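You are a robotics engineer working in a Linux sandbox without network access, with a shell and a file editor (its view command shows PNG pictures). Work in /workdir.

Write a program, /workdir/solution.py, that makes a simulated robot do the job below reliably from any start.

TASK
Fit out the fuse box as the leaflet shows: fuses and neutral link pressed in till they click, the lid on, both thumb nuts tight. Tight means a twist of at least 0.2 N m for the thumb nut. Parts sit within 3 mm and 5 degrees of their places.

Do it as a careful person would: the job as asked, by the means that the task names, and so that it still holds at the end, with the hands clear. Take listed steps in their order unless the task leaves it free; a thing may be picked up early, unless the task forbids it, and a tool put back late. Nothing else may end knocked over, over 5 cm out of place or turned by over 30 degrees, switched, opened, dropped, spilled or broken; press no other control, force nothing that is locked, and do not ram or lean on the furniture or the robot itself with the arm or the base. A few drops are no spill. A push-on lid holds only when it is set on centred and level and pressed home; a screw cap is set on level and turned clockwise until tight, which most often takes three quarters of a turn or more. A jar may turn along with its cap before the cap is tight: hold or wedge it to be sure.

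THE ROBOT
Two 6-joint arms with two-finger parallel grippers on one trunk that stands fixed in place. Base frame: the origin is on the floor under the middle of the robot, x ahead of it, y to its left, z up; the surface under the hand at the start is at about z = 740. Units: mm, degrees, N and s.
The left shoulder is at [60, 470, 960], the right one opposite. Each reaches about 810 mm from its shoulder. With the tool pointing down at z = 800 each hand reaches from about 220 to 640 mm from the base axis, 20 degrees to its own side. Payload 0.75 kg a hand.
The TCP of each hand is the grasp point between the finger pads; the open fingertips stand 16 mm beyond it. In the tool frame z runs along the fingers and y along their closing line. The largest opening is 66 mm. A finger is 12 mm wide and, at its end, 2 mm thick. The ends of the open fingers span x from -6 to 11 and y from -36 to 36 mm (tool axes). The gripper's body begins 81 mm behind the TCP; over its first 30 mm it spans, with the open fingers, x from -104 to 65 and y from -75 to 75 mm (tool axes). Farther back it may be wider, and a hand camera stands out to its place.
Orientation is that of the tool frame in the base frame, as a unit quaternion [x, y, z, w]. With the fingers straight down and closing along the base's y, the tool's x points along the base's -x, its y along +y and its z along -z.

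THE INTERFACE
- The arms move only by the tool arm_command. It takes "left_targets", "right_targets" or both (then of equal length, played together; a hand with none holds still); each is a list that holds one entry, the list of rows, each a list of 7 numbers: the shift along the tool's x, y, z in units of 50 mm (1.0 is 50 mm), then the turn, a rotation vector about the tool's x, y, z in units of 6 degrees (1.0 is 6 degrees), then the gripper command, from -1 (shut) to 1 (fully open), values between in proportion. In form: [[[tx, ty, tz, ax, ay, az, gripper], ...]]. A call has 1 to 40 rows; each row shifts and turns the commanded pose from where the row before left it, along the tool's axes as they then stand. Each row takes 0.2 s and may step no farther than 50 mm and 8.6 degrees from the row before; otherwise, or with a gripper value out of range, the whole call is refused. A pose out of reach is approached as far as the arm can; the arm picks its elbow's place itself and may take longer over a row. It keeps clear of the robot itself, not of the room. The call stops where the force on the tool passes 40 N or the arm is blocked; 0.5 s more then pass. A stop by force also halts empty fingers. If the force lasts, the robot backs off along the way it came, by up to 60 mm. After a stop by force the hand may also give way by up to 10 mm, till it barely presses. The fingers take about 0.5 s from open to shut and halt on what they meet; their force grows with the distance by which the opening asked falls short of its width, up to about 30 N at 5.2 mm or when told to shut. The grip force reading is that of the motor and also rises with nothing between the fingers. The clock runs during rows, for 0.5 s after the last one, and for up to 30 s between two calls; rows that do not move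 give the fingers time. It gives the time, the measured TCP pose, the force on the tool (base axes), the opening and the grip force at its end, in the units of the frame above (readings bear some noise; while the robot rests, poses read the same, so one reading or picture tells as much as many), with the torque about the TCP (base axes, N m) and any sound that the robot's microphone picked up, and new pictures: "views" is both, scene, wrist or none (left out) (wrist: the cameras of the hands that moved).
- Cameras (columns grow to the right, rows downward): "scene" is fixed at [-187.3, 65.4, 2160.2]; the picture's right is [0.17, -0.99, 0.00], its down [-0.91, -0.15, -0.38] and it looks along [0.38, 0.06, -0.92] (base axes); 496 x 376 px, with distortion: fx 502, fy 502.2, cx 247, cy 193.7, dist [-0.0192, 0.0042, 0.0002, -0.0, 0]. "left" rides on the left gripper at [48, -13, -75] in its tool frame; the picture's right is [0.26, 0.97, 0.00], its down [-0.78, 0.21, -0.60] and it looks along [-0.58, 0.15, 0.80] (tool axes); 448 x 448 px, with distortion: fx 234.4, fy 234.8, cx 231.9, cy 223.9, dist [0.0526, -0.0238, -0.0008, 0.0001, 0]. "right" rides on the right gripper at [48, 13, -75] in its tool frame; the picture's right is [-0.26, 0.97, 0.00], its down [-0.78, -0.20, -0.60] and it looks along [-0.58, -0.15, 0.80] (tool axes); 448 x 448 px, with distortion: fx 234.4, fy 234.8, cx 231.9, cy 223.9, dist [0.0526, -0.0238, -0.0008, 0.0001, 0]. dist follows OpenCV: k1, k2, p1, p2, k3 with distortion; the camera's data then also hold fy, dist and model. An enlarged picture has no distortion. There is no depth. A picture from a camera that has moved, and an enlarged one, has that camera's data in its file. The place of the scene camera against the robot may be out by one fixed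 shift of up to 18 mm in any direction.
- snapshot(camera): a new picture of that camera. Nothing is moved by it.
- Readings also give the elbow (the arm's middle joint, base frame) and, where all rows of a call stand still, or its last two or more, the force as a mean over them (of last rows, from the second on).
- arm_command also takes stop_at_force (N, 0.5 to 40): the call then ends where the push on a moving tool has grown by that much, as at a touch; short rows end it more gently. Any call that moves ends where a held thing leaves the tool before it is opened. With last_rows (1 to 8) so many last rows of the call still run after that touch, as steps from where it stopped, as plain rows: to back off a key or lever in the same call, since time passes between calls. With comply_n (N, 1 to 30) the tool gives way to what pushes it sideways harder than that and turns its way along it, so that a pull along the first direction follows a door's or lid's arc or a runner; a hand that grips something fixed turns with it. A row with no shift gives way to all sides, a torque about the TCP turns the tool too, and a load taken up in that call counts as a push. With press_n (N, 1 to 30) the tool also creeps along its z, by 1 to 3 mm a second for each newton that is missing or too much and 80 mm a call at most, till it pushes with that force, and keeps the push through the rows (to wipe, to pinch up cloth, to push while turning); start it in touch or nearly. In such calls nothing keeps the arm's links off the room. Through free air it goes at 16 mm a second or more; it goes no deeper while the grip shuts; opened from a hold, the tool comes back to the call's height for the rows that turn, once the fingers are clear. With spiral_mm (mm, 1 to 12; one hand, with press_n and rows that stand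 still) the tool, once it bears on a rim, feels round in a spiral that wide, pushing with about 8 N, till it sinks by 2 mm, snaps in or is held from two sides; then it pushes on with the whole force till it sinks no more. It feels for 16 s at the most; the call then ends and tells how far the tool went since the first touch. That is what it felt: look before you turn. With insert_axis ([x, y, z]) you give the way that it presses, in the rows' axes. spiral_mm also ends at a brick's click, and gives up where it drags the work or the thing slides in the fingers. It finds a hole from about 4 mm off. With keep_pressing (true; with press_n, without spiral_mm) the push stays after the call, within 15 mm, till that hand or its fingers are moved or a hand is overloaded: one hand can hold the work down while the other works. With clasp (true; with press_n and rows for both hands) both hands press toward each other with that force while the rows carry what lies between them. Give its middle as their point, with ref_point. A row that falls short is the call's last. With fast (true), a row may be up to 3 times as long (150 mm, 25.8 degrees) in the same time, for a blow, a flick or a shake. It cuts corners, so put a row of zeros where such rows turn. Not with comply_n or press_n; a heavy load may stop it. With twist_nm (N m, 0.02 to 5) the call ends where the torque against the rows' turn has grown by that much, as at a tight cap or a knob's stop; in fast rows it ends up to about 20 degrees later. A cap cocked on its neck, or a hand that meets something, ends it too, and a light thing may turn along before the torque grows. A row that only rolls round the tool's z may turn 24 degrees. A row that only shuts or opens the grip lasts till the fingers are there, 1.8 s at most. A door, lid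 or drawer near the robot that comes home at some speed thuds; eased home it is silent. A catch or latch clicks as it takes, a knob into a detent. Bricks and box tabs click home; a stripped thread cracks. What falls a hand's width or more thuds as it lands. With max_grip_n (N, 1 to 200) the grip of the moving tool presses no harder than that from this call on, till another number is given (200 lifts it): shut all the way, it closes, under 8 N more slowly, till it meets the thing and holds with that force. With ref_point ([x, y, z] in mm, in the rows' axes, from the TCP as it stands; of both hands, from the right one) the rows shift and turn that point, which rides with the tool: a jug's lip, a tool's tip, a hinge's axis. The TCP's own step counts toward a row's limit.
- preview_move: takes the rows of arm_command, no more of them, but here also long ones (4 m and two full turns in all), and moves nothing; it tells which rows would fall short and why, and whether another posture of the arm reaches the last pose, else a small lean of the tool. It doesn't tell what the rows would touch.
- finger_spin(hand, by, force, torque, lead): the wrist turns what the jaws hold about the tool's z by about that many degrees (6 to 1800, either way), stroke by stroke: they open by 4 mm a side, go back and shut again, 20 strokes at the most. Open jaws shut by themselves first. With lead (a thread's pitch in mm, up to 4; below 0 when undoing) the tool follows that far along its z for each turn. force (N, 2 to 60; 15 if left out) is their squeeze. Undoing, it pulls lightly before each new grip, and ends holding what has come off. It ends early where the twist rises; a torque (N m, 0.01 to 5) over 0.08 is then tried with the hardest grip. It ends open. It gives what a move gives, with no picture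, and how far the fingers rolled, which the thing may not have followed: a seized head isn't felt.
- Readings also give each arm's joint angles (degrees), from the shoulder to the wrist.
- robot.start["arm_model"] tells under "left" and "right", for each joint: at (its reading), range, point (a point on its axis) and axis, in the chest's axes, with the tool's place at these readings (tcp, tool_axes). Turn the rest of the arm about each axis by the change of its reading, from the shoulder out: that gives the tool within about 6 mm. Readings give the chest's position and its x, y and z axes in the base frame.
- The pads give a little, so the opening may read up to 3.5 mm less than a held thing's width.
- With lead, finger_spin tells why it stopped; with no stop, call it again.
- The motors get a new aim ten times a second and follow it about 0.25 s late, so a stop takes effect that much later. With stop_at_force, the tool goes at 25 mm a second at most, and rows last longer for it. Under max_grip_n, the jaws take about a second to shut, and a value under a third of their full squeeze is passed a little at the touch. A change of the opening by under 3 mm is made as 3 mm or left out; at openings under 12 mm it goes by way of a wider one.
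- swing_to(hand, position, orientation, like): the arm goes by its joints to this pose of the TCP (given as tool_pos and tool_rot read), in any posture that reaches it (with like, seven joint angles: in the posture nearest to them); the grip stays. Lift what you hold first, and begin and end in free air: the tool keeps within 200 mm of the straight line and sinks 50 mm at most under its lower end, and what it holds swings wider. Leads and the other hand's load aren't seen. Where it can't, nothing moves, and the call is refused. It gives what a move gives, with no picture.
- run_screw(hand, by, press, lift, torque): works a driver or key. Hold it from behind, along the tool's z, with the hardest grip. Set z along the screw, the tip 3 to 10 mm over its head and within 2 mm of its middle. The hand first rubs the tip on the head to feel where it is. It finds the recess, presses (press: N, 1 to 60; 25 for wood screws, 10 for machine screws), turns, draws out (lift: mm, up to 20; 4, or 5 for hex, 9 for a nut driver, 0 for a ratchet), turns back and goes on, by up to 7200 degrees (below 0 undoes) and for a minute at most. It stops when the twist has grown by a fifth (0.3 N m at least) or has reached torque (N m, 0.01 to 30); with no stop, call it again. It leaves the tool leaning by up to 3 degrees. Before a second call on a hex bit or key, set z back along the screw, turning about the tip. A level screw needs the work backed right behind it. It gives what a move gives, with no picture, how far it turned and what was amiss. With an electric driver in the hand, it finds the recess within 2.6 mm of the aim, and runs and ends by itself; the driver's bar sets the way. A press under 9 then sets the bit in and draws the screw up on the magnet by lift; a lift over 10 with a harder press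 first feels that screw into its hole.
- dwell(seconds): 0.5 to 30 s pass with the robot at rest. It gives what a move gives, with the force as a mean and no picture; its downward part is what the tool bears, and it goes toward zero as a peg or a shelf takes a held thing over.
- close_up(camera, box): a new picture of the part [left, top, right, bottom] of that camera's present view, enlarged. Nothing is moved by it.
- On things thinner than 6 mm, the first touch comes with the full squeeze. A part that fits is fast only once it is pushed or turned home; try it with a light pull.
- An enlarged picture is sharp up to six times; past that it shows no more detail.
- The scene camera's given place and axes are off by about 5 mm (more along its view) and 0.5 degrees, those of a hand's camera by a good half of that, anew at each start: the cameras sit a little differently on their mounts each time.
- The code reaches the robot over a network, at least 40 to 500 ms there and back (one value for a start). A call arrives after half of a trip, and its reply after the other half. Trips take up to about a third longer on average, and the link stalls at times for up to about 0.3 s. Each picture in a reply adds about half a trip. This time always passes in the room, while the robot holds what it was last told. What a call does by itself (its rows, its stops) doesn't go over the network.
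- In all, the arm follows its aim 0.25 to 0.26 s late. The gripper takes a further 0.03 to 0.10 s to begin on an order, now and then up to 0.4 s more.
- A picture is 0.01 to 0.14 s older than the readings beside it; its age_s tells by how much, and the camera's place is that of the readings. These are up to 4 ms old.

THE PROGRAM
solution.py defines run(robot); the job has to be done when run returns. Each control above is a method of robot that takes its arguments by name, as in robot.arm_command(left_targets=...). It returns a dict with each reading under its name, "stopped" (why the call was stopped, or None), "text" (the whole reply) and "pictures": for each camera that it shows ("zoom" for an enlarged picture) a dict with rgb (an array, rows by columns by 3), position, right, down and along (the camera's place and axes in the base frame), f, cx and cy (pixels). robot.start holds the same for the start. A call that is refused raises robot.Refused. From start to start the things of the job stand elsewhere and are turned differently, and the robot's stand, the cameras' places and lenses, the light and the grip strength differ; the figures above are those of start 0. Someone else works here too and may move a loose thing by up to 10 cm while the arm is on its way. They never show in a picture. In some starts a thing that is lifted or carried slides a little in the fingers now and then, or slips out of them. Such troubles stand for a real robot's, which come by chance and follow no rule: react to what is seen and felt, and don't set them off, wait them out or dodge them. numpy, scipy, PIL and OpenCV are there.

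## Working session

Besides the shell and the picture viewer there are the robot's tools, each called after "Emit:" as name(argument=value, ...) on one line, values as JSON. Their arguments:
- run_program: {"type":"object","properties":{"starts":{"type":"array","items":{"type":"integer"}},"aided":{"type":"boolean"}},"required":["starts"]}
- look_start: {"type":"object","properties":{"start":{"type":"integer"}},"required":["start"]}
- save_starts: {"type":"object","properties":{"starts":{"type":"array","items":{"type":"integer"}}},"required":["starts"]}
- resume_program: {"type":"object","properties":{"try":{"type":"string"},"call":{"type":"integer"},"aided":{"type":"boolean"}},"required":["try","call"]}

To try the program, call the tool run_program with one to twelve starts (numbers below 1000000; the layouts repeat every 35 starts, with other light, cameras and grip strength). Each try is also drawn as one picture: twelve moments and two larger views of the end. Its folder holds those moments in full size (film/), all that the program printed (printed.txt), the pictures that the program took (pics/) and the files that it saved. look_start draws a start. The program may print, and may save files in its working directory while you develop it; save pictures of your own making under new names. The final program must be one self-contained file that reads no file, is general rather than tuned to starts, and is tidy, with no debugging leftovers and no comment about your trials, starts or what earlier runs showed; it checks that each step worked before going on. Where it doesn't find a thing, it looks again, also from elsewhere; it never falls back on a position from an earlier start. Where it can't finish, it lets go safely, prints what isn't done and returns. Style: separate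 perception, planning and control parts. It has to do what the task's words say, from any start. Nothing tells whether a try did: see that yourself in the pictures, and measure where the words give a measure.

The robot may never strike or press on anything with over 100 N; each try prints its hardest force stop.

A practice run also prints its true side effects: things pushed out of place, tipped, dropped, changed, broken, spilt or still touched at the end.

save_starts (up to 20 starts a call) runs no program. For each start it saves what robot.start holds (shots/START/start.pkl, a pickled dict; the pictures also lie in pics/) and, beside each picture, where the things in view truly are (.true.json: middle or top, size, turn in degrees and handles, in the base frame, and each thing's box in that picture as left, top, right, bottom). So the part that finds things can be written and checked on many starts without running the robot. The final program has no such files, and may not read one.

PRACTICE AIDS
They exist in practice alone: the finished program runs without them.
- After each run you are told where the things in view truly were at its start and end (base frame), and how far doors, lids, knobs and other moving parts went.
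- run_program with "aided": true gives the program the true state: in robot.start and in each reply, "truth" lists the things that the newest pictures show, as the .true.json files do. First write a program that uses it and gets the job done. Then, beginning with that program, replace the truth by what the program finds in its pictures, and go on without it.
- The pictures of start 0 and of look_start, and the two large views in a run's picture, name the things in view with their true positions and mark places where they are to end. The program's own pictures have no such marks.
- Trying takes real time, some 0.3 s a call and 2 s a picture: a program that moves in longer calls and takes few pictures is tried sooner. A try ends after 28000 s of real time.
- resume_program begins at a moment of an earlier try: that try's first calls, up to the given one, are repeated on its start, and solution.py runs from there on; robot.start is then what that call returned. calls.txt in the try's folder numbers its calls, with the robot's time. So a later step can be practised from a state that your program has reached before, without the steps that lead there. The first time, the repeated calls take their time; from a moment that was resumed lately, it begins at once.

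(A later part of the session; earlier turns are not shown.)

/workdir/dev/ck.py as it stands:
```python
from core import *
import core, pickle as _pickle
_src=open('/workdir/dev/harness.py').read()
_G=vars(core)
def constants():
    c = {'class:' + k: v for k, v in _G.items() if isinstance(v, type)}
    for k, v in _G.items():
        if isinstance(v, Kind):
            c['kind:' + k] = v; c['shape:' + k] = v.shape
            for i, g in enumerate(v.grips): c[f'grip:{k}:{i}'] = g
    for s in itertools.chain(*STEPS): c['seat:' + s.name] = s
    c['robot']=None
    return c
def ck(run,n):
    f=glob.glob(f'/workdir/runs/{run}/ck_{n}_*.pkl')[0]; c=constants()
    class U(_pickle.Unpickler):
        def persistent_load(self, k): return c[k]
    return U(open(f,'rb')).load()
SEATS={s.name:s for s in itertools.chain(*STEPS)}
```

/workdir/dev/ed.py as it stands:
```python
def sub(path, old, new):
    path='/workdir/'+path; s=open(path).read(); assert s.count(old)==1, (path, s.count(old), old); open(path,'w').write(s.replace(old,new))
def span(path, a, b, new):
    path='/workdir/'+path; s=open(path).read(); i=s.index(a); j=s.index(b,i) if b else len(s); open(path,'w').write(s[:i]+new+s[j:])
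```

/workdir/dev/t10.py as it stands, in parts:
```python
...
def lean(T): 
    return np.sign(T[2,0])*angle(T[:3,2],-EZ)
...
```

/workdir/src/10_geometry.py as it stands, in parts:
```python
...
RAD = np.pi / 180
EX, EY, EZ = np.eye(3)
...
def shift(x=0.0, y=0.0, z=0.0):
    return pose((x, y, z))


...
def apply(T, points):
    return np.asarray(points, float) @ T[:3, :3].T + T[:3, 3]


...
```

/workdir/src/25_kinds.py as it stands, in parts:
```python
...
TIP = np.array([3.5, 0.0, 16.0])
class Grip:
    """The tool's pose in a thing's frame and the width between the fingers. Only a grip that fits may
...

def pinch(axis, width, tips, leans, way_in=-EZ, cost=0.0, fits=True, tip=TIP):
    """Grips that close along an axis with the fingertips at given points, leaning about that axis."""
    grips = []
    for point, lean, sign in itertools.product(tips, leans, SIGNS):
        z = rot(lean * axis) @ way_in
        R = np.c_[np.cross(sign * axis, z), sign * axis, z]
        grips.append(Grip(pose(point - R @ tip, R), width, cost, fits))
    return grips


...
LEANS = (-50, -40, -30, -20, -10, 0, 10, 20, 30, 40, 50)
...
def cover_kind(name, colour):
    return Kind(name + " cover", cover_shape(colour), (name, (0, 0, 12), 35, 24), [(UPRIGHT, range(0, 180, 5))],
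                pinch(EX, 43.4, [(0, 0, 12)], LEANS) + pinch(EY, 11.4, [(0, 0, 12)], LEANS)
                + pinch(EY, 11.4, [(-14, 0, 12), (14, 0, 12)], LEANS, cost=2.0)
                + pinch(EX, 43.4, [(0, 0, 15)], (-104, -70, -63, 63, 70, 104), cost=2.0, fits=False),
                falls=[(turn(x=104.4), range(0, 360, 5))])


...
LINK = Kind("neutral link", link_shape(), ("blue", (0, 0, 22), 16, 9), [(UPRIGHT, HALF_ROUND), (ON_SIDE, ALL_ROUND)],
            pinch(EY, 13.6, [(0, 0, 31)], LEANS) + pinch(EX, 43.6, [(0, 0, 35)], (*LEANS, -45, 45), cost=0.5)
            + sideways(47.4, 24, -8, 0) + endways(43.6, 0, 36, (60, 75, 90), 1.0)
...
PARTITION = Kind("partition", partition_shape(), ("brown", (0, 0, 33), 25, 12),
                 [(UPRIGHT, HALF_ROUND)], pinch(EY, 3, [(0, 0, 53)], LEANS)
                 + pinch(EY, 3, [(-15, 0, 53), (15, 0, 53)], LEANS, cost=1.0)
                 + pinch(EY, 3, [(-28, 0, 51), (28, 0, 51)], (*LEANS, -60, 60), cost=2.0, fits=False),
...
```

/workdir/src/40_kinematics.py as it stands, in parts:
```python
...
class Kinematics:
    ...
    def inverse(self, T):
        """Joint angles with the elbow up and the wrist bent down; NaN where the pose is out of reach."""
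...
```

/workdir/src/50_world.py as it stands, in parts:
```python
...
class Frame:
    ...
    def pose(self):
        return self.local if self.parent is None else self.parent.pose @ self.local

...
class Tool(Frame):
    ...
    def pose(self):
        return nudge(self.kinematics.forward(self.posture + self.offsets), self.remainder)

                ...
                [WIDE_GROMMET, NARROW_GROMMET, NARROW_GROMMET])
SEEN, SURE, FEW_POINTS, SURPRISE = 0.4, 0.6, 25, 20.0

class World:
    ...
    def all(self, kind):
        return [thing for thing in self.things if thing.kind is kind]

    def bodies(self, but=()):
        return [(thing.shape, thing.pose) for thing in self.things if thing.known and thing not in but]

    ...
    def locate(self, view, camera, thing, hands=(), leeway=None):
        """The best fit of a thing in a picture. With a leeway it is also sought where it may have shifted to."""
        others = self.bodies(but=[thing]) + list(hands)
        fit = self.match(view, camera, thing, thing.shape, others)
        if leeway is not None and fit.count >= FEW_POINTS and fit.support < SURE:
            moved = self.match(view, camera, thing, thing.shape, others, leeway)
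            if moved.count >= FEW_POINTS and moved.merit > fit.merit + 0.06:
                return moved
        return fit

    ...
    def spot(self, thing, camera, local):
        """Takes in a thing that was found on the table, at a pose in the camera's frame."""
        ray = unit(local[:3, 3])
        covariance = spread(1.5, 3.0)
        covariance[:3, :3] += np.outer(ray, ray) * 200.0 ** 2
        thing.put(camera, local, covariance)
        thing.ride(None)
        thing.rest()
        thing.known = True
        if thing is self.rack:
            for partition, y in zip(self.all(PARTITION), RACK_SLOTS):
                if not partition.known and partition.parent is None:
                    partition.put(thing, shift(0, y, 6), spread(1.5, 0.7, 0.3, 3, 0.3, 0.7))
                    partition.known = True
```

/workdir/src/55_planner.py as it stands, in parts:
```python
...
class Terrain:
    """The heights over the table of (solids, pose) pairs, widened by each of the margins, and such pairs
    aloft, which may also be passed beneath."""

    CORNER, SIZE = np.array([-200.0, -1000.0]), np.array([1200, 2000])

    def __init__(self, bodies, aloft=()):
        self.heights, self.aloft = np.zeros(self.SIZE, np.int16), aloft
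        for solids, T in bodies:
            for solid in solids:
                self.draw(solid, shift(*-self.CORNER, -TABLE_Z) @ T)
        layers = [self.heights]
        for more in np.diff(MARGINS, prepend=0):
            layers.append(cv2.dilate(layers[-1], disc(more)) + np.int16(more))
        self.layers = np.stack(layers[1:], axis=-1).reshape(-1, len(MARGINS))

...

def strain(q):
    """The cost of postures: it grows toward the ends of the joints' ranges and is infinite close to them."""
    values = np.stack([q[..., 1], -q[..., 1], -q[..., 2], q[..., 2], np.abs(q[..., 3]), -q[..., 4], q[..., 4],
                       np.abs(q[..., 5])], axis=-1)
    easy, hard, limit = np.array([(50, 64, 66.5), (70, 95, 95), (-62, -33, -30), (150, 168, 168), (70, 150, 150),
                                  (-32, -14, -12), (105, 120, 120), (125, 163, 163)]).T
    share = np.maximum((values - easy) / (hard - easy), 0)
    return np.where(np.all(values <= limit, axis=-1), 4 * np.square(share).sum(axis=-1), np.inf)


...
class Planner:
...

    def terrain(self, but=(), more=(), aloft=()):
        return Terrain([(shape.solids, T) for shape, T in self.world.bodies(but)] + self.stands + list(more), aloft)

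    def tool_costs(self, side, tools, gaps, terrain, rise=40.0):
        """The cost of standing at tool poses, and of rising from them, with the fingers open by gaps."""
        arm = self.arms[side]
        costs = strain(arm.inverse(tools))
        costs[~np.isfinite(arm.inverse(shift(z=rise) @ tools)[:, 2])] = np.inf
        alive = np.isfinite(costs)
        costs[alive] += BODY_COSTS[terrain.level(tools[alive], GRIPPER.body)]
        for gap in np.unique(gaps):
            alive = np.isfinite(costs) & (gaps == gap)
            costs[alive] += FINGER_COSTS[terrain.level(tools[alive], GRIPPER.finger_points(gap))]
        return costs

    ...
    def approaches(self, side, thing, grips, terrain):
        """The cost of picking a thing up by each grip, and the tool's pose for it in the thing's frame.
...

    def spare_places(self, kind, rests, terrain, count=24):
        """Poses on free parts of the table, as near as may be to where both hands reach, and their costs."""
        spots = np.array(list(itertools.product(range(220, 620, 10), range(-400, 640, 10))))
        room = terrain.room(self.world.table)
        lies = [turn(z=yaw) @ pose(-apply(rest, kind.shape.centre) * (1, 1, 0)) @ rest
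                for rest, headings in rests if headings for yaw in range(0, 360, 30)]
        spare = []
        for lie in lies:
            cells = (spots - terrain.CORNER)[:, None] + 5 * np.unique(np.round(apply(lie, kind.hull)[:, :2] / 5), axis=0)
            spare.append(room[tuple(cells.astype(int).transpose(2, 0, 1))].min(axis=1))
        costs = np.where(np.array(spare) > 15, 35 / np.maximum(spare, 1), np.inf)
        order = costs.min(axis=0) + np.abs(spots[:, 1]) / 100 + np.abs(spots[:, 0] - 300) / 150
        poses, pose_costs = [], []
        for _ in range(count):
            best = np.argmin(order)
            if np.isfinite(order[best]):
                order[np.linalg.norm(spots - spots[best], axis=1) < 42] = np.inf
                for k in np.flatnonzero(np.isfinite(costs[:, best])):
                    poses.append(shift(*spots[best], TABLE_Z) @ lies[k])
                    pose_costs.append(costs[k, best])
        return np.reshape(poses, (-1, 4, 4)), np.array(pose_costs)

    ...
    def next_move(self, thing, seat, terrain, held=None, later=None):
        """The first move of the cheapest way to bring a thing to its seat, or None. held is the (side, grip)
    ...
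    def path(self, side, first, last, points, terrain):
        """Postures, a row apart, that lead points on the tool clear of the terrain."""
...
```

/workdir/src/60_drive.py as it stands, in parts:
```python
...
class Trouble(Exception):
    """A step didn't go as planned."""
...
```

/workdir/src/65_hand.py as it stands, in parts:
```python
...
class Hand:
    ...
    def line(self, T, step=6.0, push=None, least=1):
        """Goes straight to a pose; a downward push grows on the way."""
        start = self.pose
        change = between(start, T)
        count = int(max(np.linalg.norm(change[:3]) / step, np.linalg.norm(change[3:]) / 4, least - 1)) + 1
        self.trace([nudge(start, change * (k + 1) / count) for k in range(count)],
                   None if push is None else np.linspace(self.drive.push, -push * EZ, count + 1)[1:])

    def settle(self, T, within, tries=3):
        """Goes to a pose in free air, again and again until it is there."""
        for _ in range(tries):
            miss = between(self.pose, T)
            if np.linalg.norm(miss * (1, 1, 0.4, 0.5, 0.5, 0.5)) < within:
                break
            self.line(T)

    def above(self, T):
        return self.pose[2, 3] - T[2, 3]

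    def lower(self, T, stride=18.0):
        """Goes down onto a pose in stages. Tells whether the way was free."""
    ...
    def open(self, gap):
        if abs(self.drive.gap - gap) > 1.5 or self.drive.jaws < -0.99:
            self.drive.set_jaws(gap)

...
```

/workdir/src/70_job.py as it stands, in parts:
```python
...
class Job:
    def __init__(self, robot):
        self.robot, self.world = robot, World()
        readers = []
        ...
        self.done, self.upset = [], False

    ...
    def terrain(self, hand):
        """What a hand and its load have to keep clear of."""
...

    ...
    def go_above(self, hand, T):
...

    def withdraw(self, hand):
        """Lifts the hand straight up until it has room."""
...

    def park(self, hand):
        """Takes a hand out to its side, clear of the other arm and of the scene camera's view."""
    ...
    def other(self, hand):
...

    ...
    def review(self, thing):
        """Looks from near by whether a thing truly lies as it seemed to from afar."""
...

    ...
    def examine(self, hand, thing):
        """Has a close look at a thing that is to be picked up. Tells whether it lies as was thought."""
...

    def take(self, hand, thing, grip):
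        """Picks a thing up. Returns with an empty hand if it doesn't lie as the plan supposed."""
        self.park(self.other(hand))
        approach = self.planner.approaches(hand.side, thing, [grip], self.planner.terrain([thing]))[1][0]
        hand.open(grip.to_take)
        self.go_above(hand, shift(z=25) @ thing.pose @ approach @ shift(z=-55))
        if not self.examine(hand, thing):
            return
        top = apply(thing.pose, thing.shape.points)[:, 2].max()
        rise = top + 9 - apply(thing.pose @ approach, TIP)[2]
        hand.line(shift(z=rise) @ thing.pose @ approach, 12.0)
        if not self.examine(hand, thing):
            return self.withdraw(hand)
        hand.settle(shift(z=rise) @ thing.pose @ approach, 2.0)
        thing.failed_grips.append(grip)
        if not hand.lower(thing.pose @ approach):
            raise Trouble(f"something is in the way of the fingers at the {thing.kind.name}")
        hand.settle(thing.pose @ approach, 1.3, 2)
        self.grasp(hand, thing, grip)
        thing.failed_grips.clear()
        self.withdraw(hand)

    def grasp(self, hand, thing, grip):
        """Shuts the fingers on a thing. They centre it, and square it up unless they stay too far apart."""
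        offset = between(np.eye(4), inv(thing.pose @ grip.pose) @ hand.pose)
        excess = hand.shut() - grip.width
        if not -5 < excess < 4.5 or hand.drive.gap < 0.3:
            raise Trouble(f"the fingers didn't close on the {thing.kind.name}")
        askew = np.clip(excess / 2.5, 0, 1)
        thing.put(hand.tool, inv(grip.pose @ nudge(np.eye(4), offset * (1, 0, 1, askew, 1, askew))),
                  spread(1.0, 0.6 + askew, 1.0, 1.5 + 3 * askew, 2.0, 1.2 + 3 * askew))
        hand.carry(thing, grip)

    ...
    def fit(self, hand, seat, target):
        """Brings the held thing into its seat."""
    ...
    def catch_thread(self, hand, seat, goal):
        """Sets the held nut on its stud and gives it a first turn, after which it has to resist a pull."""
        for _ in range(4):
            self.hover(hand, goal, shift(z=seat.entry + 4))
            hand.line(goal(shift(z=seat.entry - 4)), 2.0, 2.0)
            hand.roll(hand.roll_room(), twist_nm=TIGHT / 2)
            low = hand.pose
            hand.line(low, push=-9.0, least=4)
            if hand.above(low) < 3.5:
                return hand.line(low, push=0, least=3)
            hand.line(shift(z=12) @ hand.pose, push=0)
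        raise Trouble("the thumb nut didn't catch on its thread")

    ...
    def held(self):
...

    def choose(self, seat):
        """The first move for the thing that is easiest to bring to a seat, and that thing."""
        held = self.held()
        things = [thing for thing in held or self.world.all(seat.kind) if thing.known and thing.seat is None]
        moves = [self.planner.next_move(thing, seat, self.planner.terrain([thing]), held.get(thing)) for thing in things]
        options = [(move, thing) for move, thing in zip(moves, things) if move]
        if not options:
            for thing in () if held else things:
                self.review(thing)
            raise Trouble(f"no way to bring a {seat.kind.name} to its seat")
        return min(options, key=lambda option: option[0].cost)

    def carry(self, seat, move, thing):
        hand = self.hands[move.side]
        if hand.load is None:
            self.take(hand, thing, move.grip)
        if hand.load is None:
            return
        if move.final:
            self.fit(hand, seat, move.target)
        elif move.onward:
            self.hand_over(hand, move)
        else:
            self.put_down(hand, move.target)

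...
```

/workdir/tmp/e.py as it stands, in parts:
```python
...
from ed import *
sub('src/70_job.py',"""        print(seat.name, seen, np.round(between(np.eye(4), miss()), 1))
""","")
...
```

```bash
cd /workdir; cat dev/dry.py; cat dev/t10.py; cat dev/around.sh
```

```text
"""Dry run: the job's logic against a crude stand-in for the robot (no physics, oracle vision). usage: dry.py [-v] [slip=P] LAYOUT..."""
import core, sys, time, traceback
from core import *
from t10 import world_from, start
VERBOSE='-v' in sys.argv
OPT={a.split('=')[0]:float(a.split('=')[1]) for a in sys.argv if '=' in a}
class S: pass
def say(*a):
    if VERBOSE: print(f'{S.calls:4d}',*a,flush=True)
def true_tool(side):
    h=S.job.hands[side]; return h.drive.kinematics.forward(h.drive.posture+S.off[side])
def true_pose(t):
    o=S.truth[t]
    return true_tool(o['hand'])@o['local'] if o['hand'] else o['pose']
def true_cam(frame):
    for s,h in S.job.hands.items():
        if frame is h.camera: return true_tool(s)@S.mount[s]
    return S.job.world.overhead.pose
def carried(side): return [t for t,o in S.truth.items() if o['hand']==side]
def drop(t):
    T=true_pose(t); o=S.truth[t]; o['hand']=None
    T=nudge(T,np.r_[S.rng.normal(size=2)*8,0,S.rng.normal(size=3)*OPT.get('tumble',20)])
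    o['pose']=t.kind.settled(T); say('   DROP',t.kind.name,o['pose'][:3,3])
def check(side,qs,touch):
    h=S.job.hands[side]; arm=h.drive.kinematics
    tools=arm.forward(np.array(qs)+S.off[side]); pts=GRIPPER.points(h.drive.gap); load=carried(side)
    sets=[('hand',pts)]+([] if touch else [(t.kind.name,apply(S.truth[t]['local'],t.kind.hull)) for t in load])
    other=S.job.other(h)
    bodies=[(t.kind.name,t.shape.solids,true_pose(t),t.shape) for t in S.truth if t not in load]
    bodies+=[('other hand',GRIPPER.solids(other.drive.gap),true_tool(other.side),None)]+[('trunk',s,T,None) for s,T in S.job.planner.stands]
    for what,P in sets:
        Pw=np.einsum('nij,kj->nki',tools[:,:3,:3],P)+tools[:,None,:3,3]; Pw=Pw.reshape(-1,3)
        if Pw[:,2].min()<TABLE_Z-1.5: S.hits.append(f'{S.stage}:{what}/table {TABLE_Z-Pw[:,2].min():.0f}'); say('   HIT',S.hits[-1])
        for name,solids,T,shape in bodies:
            L=apply(inv(T),Pw)
            if shape is not None: L=L[np.all((L>shape.low)&(L<shape.high),axis=1)]
            if len(L):
                d=min(s.distance(L).min() for s in solids)
                if d<-1.5: S.hits.append(f'{S.stage}:{what}/{name} {-d:.0f}'); say('   HIT',S.hits[-1])
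def follow(d,path,pushes=None):
    S.calls+=1; path=np.asarray(path); S.rows+=len(path)+2
    lo,hi=d.kinematics.range.T
    if (path<lo).any() or (path>hi).any(): S.hits.append(f'{S.stage}:range {np.where((path<lo).any(0)|(path>hi).any(0))[0]}'); say('   HIT',S.hits[-1])
    check(d.side,np.vstack([path,(path[1:]+path[:-1])/2]),pushes is not None or S.stage in('lower','withdraw','press'))
    d.push=np.zeros(3) if pushes is None else np.array(pushes[-1],float)
    if not (d.push[2]>5 and S.stage=='catch_thread' or d.push[2]<-8):
        d.posture=path[-1]+S.rng.normal(size=6)*0.04
    d.tool=d.kinematics.forward(d.posture)
    if d.push[2]<-25: d.clicks+=1
    for t in carried(d.side) if S.stage=='press' else ():
        box=S.truth[S.job.world.box]['pose']; P=true_pose(t)
        G=min((box@s.pose@tw for s in sum(STEPS,[]) if s.kind is t.kind for tw in t.kind.twins),key=lambda G:np.linalg.norm(between(P,G)))
        if np.linalg.norm(between(P,G))<4 and d.push[2]<0:
            d.posture=d.kinematics.inverse(G@inv(S.truth[t]['local']))-S.off[d.side]; d.tool=d.kinematics.forward(d.posture)
    for t in carried(d.side):
        if pushes is None and true_pose(t)[2,3]>775 and t.kind is not PARTITION and S.rng.random()<OPT.get('slip',0) and np.abs(true_pose(t)-S.truth[S.job.world.box]['pose'])[:2,3].max()>150:
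            drop(t); d.gap=0.0; raise Trouble('held thing left the tool')
def roll(d,degrees,pace,**o):
    S.calls+=1; S.rows+=int(abs(degrees)/pace)+1
    if o.get('twist_nm')==0.1:
        S.strokes+=1
        if S.strokes%5==0: d.twist=0.5; return False
    d.posture=d.posture+np.r_[0,0,0,0,0,degrees*d.kinematics.sense]; d.tool=d.kinematics.forward(d.posture); return True
def set_jaws(d,gap,squeeze=FULL_SQUEEZE):
    S.calls+=1; S.rows+=5; d.jaws=float(np.clip(2*gap/FULL_GAP-1,-1,1)); T=true_tool(d.side)
    if gap>0:
        for t in carried(d.side):
            P=true_pose(t); S.truth[t].update(hand=None,pose=P)
            box=S.truth[S.job.world.box]['pose']
            if np.abs(P-box)[:2,3].max()>110: S.truth[t]['pose']=t.kind.settled(P)
        d.gap=gap; return
    opening,d.gap=d.gap,0.0
    for t,o in S.truth.items():
        if not t.kind.grips: continue
        L=inv(T)@true_pose(t); P=apply(L,S.skin[t.kind]); P=P[(P[:,0]>-6)&(P[:,0]<12)&(P[:,2]<16)&(P[:,2]>-20)&(np.abs(P[:,1])<opening/2+2)]
        if len(P):
            if t.kind is NUT and t.seat is not None: d.gap=26.0; return
            g=min(t.kind.grips,key=lambda g:np.linalg.norm(between(inv(g.pose),L)*(1,1,1,.5,.5,.5)))
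            e=between(inv(g.pose),L); say('   grip error',e)
            o.update(hand=d.side,local=nudge(inv(g.pose),e*(1,0,1,0,1,0))); d.gap=g.width-1.5; return
class Blank(View):
    def __init__(v,T,f=234.4,size=448):
        v.f=f; v.middle=np.array([231.4,223.4]); v.size=np.array([size,size]); v.pose=T
def picture(h):
    S.calls+=1; S.pics+=1; return Blank(h.camera.pose)
def match(W,view,camera,frame,shape,others,leeway=np.zeros((6,6))):
    guess,slopes=frame.seen_from(camera); own=slopes[:,frame.rows][:,:6]
    cov=2.5*slopes@W.belief.covariance@slopes.T+own@leeway@own.T+spread(0.7,0.5)
    into=inv(true_cam(camera))
    if isinstance(frame,Thing):
        cands=[into@true_pose(t)@tw for t in S.truth if t.kind is frame.kind for tw in t.kind.twins]
    else: cands=[into@true_tool([s for s,h in S.job.hands.items() if h.tool is frame][0])]
    m=[between(guess,T)@np.linalg.solve(cov,between(guess,T)) for T in cands]; T=cands[int(np.argmin(m))]
    if getattr(frame,'kind',None) is NUT: T=T@turn(z=heading(inv(T)@guess))
    ok=min(m)<25 or getattr(frame,'kind',None) is NUT and np.linalg.norm(between(guess,T)[:3])<20
    others=[(o,inv(camera.pose)@P) for o,P in others]
    o=Outline(view,shape,T if ok else guess,others,200)
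    if len(o)<8 or not ok: return Fit(guess,len(o),0.15)
    J=o.jacobian(T)
    S.seen.append((getattr(getattr(frame,'kind',None),'name','fingers'),len(o)))
    return Fit(T,len(o),0.8,J.T@J*min(0.5,60/len(o)),np.zeros(6))
def find_all(W,camera):
    used=[]
    for th in W.things:
        if th.known:
            k=min((t for t in S.truth if t.kind is th.kind),key=lambda t:np.linalg.norm((true_pose(t)-th.pose)[:3,3]))
            if np.linalg.norm((true_pose(k)-th.pose)[:3,3])<25: used.append(k)
            elif th.parent is None: th.known=False
    for th in W.things:
        if not th.known and th.kind is not PARTITION:
            for k in S.truth:
                if k.kind is th.kind and k not in used and not S.truth[k]['hand']:
                    used.append(k); W.spot(th,camera,inv(camera.pose)@nudge(true_pose(k),np.r_[S.bias+S.rng.normal(size=3)*(.7,.7,0),0,0,S.rng.normal()*1.5])); break
def survey(job):
    W=job.world
    for h in job.hands.values(): job.park(h)
    S.calls+=12; S.pics+=12
    if W.table is None: W.overhead.put(None,pose((-187,65,2160),np.c_[-EY,-EX,-EZ]),spread(12,0.5))
    find_all(W,W.overhead); W.table=S.table
def recognise(W,view,camera,thing,hands,fit):
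    if fit.support>SURE: return False
    for k in S.truth:
        if k.kind is thing.kind and np.linalg.norm((true_pose(k)-thing.pose)[:2,3])<90 and not any(o is not thing and o.known and np.linalg.norm((o.pose-true_pose(k))[:3,3])<15 for o in W.things):
            W.spot(thing,camera,inv(true_cam(camera))@true_pose(k)); return True
    return False
def synced(fn):
    def w(d,*a,**k):
        try: return fn(d,*a,**k)
        finally: S.job.hands[d.side].tool.read(d.posture)
    return w
follow,roll,set_jaws=map(synced,(follow,roll,set_jaws))
Drive.follow,Drive.roll,Drive.set_jaws,Hand.picture,World.match,Job.survey,World.recognise=follow,roll,set_jaws,picture,match,survey,recognise
def staged(cls,n):
    fn=getattr(cls,n)
    def w(*a,**k):
        old=S.stage; S.stage=n; S.depth+=1
        if n not in('lower','withdraw','go_above','park'): say(' '*S.depth+n,*[getattr(x,'side',None) or getattr(x,'name',None) or getattr(getattr(x,'kind',None),'name','') for x in a[1:]])
        if n in('take','hand_over','survey'): S.count[n]=S.count.get(n,0)+1
        try: return fn(*a,**k)
        finally: S.stage=old; S.depth-=1
    setattr(cls,n,w)
for n in 'take put_down hand_over enter press catch_thread screw_down tighten withdraw park go_above watch calibrate recover survey let_go'.split():
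    if hasattr(Job,n): staged(Job,n)
staged(Hand,'lower')
def _print(*a):
    if ':' in a[0]: S.notes.append(a[0])
    say(*a)
core.print=_print
class Robot:
    Refused=KeyError
    start=dict(start,pictures={k:pic(v) if not isinstance(v['rgb'],np.ndarray) or v['rgb'].ndim<3 else v for k,v in start['pictures'].items()})
S.skin={}
for s in [int(a) for a in sys.argv[1:] if a.isdigit()]:
    t0=time.time(); S.rng=np.random.default_rng(s+int(OPT.get('seed',0))*100); W0=world_from(s)
    Job.sweep=lambda job:None; S.job=job=Job(Robot); S.calls=S.pics=S.rows=S.depth=S.strokes=0; S.hits=[]; S.notes=[]; S.seen=[]; S.stage=''; S.count={}; S.table=W0.table
    S.off={k:S.rng.normal(size=6)*(.4,.6,.8,1,2,1) for k in SIDES}; S.bias=S.rng.normal(size=3)*(6,6,0)
    S.mount={k:nudge(h.mount,S.rng.normal(size=6)*(2,2,2,.3,.3,.3)) for k,h in job.hands.items()}
    S.truth={t:dict(pose=o.pose,hand=None) for t,o in zip(job.world.things,W0.things) if o.known}
    for t in S.truth:
        if t.kind.grips and t.kind not in S.skin: S.skin[t.kind]=np.vstack([so.skin(3) for so in t.shape.solids])
    try: job.work()
    except Exception: traceback.print_exc()
    print(s,'box',W0.box.pose[:2,3],f'{time.time()-t0:.0f}s calls {S.calls} pics {S.pics} rows {S.rows}',S.count,'done',len(job.done),'\n   notes',S.notes,'\n   hits',list(dict.fromkeys(S.hits)),flush=True)
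from core import *
import time
start=load('007_start0')[0][3]
arms={s:Kinematics(start,s) for s in SIDES}
KN={k.name:k for g in SEARCH_ORDER for k in g}
def world_from(s):
    W=World(); items=[]
    if os.path.exists(f'/workdir/tmp/found{s}.pkl'):
        items=pickle.load(open(f'/workdir/tmp/found{s}.pkl','rb')); b=items[2][1]
        off=np.array([23+50*round((b[0,3]-28)/50),50*round((b[1,3]-5)/50)])-b[:2,3]
        items=[(n,shift(*off)@T) for n,T in items]
    else:
        tr={}
        for f in glob.glob(f'/workdir/shots/{s}/pics/*.true.json'):
            for t in json.load(open(f))['things']: tr[t['name'],tuple(t['centre'])]=t
        P=np.array([t['centre'] for t in tr.values() if t['name']=='partition']).mean(0)
        items=[('rack',shift(P[0],P[1],740)),('fuse box',shift(P[0]-90,50*round((P[1]+237)/50),740))]
        for t in tr.values():
            n=t['name']; c=t['centre']
            if n=='partition': continue
            n={'box lid':'lid','blade fuse':'fuse','terminal cover':'green cover' if c[1]>200 else 'yellow cover'}.get(n,n)
            k=KN[n]; R=turn(z=t['yaw']+(90 if n in('lid','leaflet','fuse','neutral link') else 0))@k.rests[1 if t['tilt']>45 else 0][0]
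            m=apply(R,k.shape.centre if n!='leaflet' else (96,0,0))
            items.append((n,shift(c[0]-m[0],c[1]-m[1],740)@R))
    for n,T in items:
        th=[t for t in W.all(KN[n]) if not t.known][0]; th.put(None,th.kind.settled(T),spread(1,1)); th.known=True
    for p,y in zip(W.all(PARTITION),RACK_SLOTS): p.put(W.rack,shift(0,y,6),spread(1,1)); p.known=True
    W.table=np.array([(180,-400),(900,-400),(900,760),(180,760)],np.float32)
    return W
def lean(T): 
    return np.sign(T[2,0])*angle(T[:3,2],-EZ)
if __name__=='__main__':
  for s in map(int,sys.argv[1:]):
    W=world_from(s); P=Planner(W,arms); t0=time.time(); out=[]; n=0
    for seat in sum(STEPS,[]):
        cands=[t for t in W.all(seat.kind) if t.known and t.seat is None]
        if not cands: out.append(seat.name[:9]+':none'); continue
        opts=[(P.next_move(t,seat,P.terrain([t])),t) for t in cands[:1]]
        m,t=opts[0]
        if seat.kind is NUT: m=P.next_move(t,seat,P.terrain([t]+W.all(LID)),later=P.terrain([t]))
        pass; txt=seat.name.replace('grommet','g').replace('partition','p').replace('thumb ','').replace('neutral ','').replace(' cover','')+':'
        held=None
        while m is not None:
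            n+=1; txt+=f"{m.side[0].upper()}{m.cost:.0f}({lean(t.pose@m.grip.pose):.0f},{lean(m.target@m.grip.pose):.0f})"
            t.put(None,m.target,spread(1,1))
            if m.final: break
            held=(SIDES[m.side=='left'],m.onward) if m.onward else None
            txt+='^' if held else '>'
            m=P.next_move(t,seat,P.terrain([t]),held)
        if m is None: txt+='FAIL'
        t.put(W.box,seat.pose,spread(1,1)); t.seat=seat; out.append(txt)
    print(s,'box y %.0f'%W.box.pose[1,3],'%.0fs'%(time.time()-t0),n,'moves',' '.join(out),flush=True)
#!/bin/sh
# around.sh RUN PATTERN BEFORE AFTER [NTH]
f=/workdir/runs/$1/dev.txt; n=$(grep -n "$2" $f | sed -n "${5:-1}p" | cut -d: -f1)
sed -n "$((n-$3)),$((n+$4))p" $f | grep -v "see  fuse box" | sed 's/  */ /g; s/\[ /[/g' | cut -c1-${W:-175}
```

```bash
cd /workdir; cp -r src tmp/src_024; cat > tmp/e1.py <<'EOF'
import sys; sys.path.insert(0,'/workdir/dev')
from ed import *
K='src/25_kinds.py'; P='src/55_planner.py'; W='src/50_world.py'; J='src/70_job.py'
sub(K,'''def pinch(axis, width, tips, leans, way_in=-EZ, cost=0.0, fits=True, tip=TIP):
    """Grips that close along an axis with the fingertips at given points, leaning about that axis."""''',
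'''def pinch(axis, width, tips, leans, way_in=-EZ, cost=0.0, fits=True, tip=TIP, lift=0.0):
    """Grips that close along an axis with the fingertips at given points, leaning about that axis.
    A share of lift raises the leaning ones, whose corners reach lower."""''')
sub(K,'grips.append(Grip(pose(point - R @ tip, R), width, cost, fits))','grips.append(Grip(pose(point - R @ tip + lift * abs(np.sin(lean * RAD)) * EZ, R), width, cost, fits))')
sub(K,'''pinch(EX, 43.4, [(0, 0, 12)], LEANS) + pinch(EY, 11.4, [(0, 0, 12)], LEANS)
                + pinch(EY, 11.4, [(-14, 0, 12), (14, 0, 12)], LEANS, cost=2.0)''','''pinch(EX, 43.4, [(0, 0, 12)], LEANS, lift=4) + pinch(EY, 11.4, [(0, 0, 12)], LEANS, lift=4)
                + pinch(EY, 11.4, [(-14, 0, 12), (14, 0, 12)], LEANS, cost=2.0, lift=4)''')
sub(K,'pinch(EY, 13.6, [(0, 0, 31)], LEANS) +','pinch(EY, 13.6, [(0, 0, 31)], LEANS, lift=4) +')
sub(K,'''pinch(EY, 3, [(0, 0, 53)], LEANS)
                 + pinch(EY, 3, [(-15, 0, 53), (15, 0, 53)], LEANS, cost=1.0)''','''pinch(EY, 3, [(0, 0, 53)], LEANS, lift=3)
                 + pinch(EY, 3, [(-15, 0, 53), (15, 0, 53)], LEANS, cost=1.0, lift=3)''')
sub(P,'''    aloft, which may also be passed beneath."""''','''    aloft, which may also be passed beneath. A tight terrain, for when no roomy way is left, lets fingers
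    graze things and joints go nearer to their ends."""''')
sub(P,'''    def __init__(self, bodies, aloft=()):
        self.heights, self.aloft = np.zeros(self.SIZE, np.int16), aloft''','''    def __init__(self, bodies, aloft=(), tight=False):
        self.heights, self.aloft, self.tight = np.zeros(self.SIZE, np.int16), aloft, tight''')
sub(P,'''        self.layers = np.stack(layers[1:], axis=-1)''','''        if tight:
            layers[1] = np.maximum(self.heights - 2, 0)
        self.layers = np.stack(layers[1:], axis=-1)''')
sub(P,'def strain(q):','def strain(q, slack=0.0):')
sub(P,'np.all(values <= limit, axis=-1)','np.all(values <= limit + slack, axis=-1)')
sub(P,'''    def terrain(self, but=(), more=(), aloft=()):
        return Terrain([(shape.solids, T) for shape, T in self.world.bodies(but)] + self.stands + list(more), aloft)''',
'''    def terrain(self, but=(), more=(), aloft=(), tight=False):
        return Terrain([(shape.solids, T) for shape, T in self.world.bodies(but)] + self.stands + list(more), aloft, tight)''')
sub(P,'''        costs = strain(arm.inverse(tools))
        costs[~np.isfinite(arm.inverse(shift(z=rise) @ tools)[:, 2])] = np.inf''','''        costs = strain(arm.inverse(tools), 1.2 * terrain.tight)
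        costs[~np.isfinite(arm.inverse(shift(z=rise * (1 - terrain.tight / 4)) @ tools)[:, 2])] = np.inf''')
span(J,'        moves = [self.planner.next_move(thing, seat, self.planner.terrain([thing]), held','    def carry(self, seat','''        for tight in (False, True):
            moves = [self.planner.next_move(thing, seat, self.planner.terrain([thing], tight=tight), held.get(thing))
                     for thing in things]
            if any(moves):
                return min(((move, thing) for move, thing in zip(moves, things) if move), key=lambda option: option[0].cost)
        for thing in () if held else things:
            self.review(thing)
        raise Trouble(f"no way to bring a {seat.kind.name} to its seat")

''')
span(J,'    def take(self, hand, thing, grip):','    def grasp(self','''    def take(self, hand, thing, grip):
        """Picks a thing up. Returns with an empty hand if it doesn't lie as the plan supposed."""
        self.park(self.other(hand))
        approach = self.planner.approach(hand.side, thing, grip)
        thing.failed_grips.append(grip)
        hand.open(grip.to_take)
        self.go_above(hand, shift(z=25) @ thing.pose @ approach @ shift(z=-55))
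        if self.examine(hand, thing):
            rise = apply(thing.pose, thing.shape.points)[:, 2].max() + 9 - apply(thing.pose @ approach, TIP)[2]
            hand.line(shift(z=rise) @ thing.pose @ approach, 12.0)
            if self.examine(hand, thing):
                hand.settle(shift(z=rise) @ thing.pose @ approach, 2.0)
                if not hand.lower(thing.pose @ approach):
                    raise Trouble(f"something is in the way of the fingers at the {thing.kind.name}")
                hand.settle(thing.pose @ approach, 1.3, 2)
                self.grasp(hand, thing, grip)
            self.withdraw(hand)
        thing.failed_grips.clear()

''')
sub(P,'''    def spare_places(self''','''    def approach(self, side, thing, grip):
        """The tool's pose in a thing's frame for picking it up by a grip."""
        for tight in (False, True):
            (cost,), (T,) = self.approaches(side, thing, [grip], self.terrain([thing], tight=tight))
            if np.isfinite(cost):
                break
        return T

    def spare_places(self''')
sub(W,'''        thing.known = True
        if thing is self.rack:''','''        thing.known, thing.failed_grips = True, []
        if thing is self.rack:''')
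sub(J,'''            low = hand.pose
            hand.line(low, push=-9.0, least=4)
            if hand.above(low) < 3.5:
                return hand.line(low, push=0, least=3)
''','''            low = hand.pose
            for pull, most in ((9.0, 0.6), (16.0, 2.5)):
                hand.line(low, push=-pull, least=4)
                if hand.above(low) < most:
                    return hand.line(low, push=0, least=3)
''')
sub(W,'SEEN, SURE, FEW_POINTS, SURPRISE = 0.4, 0.6, 25, 20.0','SEEN, SURE, PLAIN, FEW_POINTS, SURPRISE = 0.4, 0.6, 0.75, 25, 20.0')
sub(W,'''fit.count >= FEW_POINTS and fit.support < SURE:
            moved''','''fit.count >= FEW_POINTS and fit.support < PLAIN:
            moved''')
sub(W,'moved.merit > fit.merit + 0.06:','moved.merit > fit.merit + (0.06 if fit.support < SURE else 0.11):')
EOF
python3 tmp/e1.py && dev/build.sh dev; cd dev; cat > t32.py <<'EOF'
from ck import *
from t10 import lean
run,name=sys.argv[1],sys.argv[2]; seat=SEATS[name]
for n in sys.argv[3:]:
    job=ck(run,int(n)); held=job.held()
    for tight in (False,True):
        for t in held or [t for t in job.world.all(seat.kind) if t.seat is None]:
            m=job.planner.next_move(t,seat,job.planner.terrain([t],tight=tight),held.get(t))
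            print(n,tight,m and (round(m.cost,1),m.side,m.final,round(lean(m.target@m.grip.pose)),m.onward is not None))
EOF
python3 t32.py 024_start12 'partition 2' 407 433; python3 t32.py 024_start17 'partition 1' 369 396
```

```text
2485 solution.py
407 False (np.float64(27.7), 'right', False, -30, True)
407 False (np.float64(27.7), 'right', False, -30, True)
407 True (np.float64(27.7), 'right', False, -30, True)
407 True (np.float64(27.7), 'right', False, -30, True)
433 False (np.float64(11.1), 'left', True, 20, False)
433 True (np.float64(11.1), 'left', True, 20, False)
369 False (np.float64(25.9), 'right', False, -30, True)
369 False (np.float64(25.9), 'right', False, -30, True)
369 False (np.float64(26.0), 'right', False, -30, True)
369 True (np.float64(25.9), 'right', False, -30, True)
369 True (np.float64(25.9), 'right', False, -30, True)
369 True (np.float64(26.0), 'right', False, -30, True)
396 False (np.float64(12.9), 'left', True, 30, False)
396 True (np.float64(12.9), 'left', True, 30, False)
```

```bash
cd /workdir/dev; (OMP_NUM_THREADS=1 python3 dry.py 12 5 > ../tmp/d1.txt 2>&1 &); OMP_NUM_THREADS=1 python3 dry.py 17 19 > ../tmp/d2.txt 2>&1; sleep 20; cat ../tmp/d1.txt ../tmp/d2.txt | cut -c1-300
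```

```text
12 box [423. 100.] 56s calls 539 pics 150 rows 4112 {'survey': 1, 'take': 20, 'hand_over': 2} done 15 
   notes [] 
   hits []
5 box [473. 100.] 77s calls 599 pics 162 rows 4900 {'survey': 1, 'take': 24, 'hand_over': 2} done 15 
   notes [] 
   hits []
17 box [423. 150.] 74s calls 597 pics 162 rows 4813 {'survey': 1, 'take': 24, 'hand_over': 2} done 15 
   notes [] 
   hits []
19 box [473. 250.] 69s calls 548 pics 153 rows 4194 {'survey': 1, 'take': 22, 'hand_over': 1} done 15 
   notes [] 
   hits []
```

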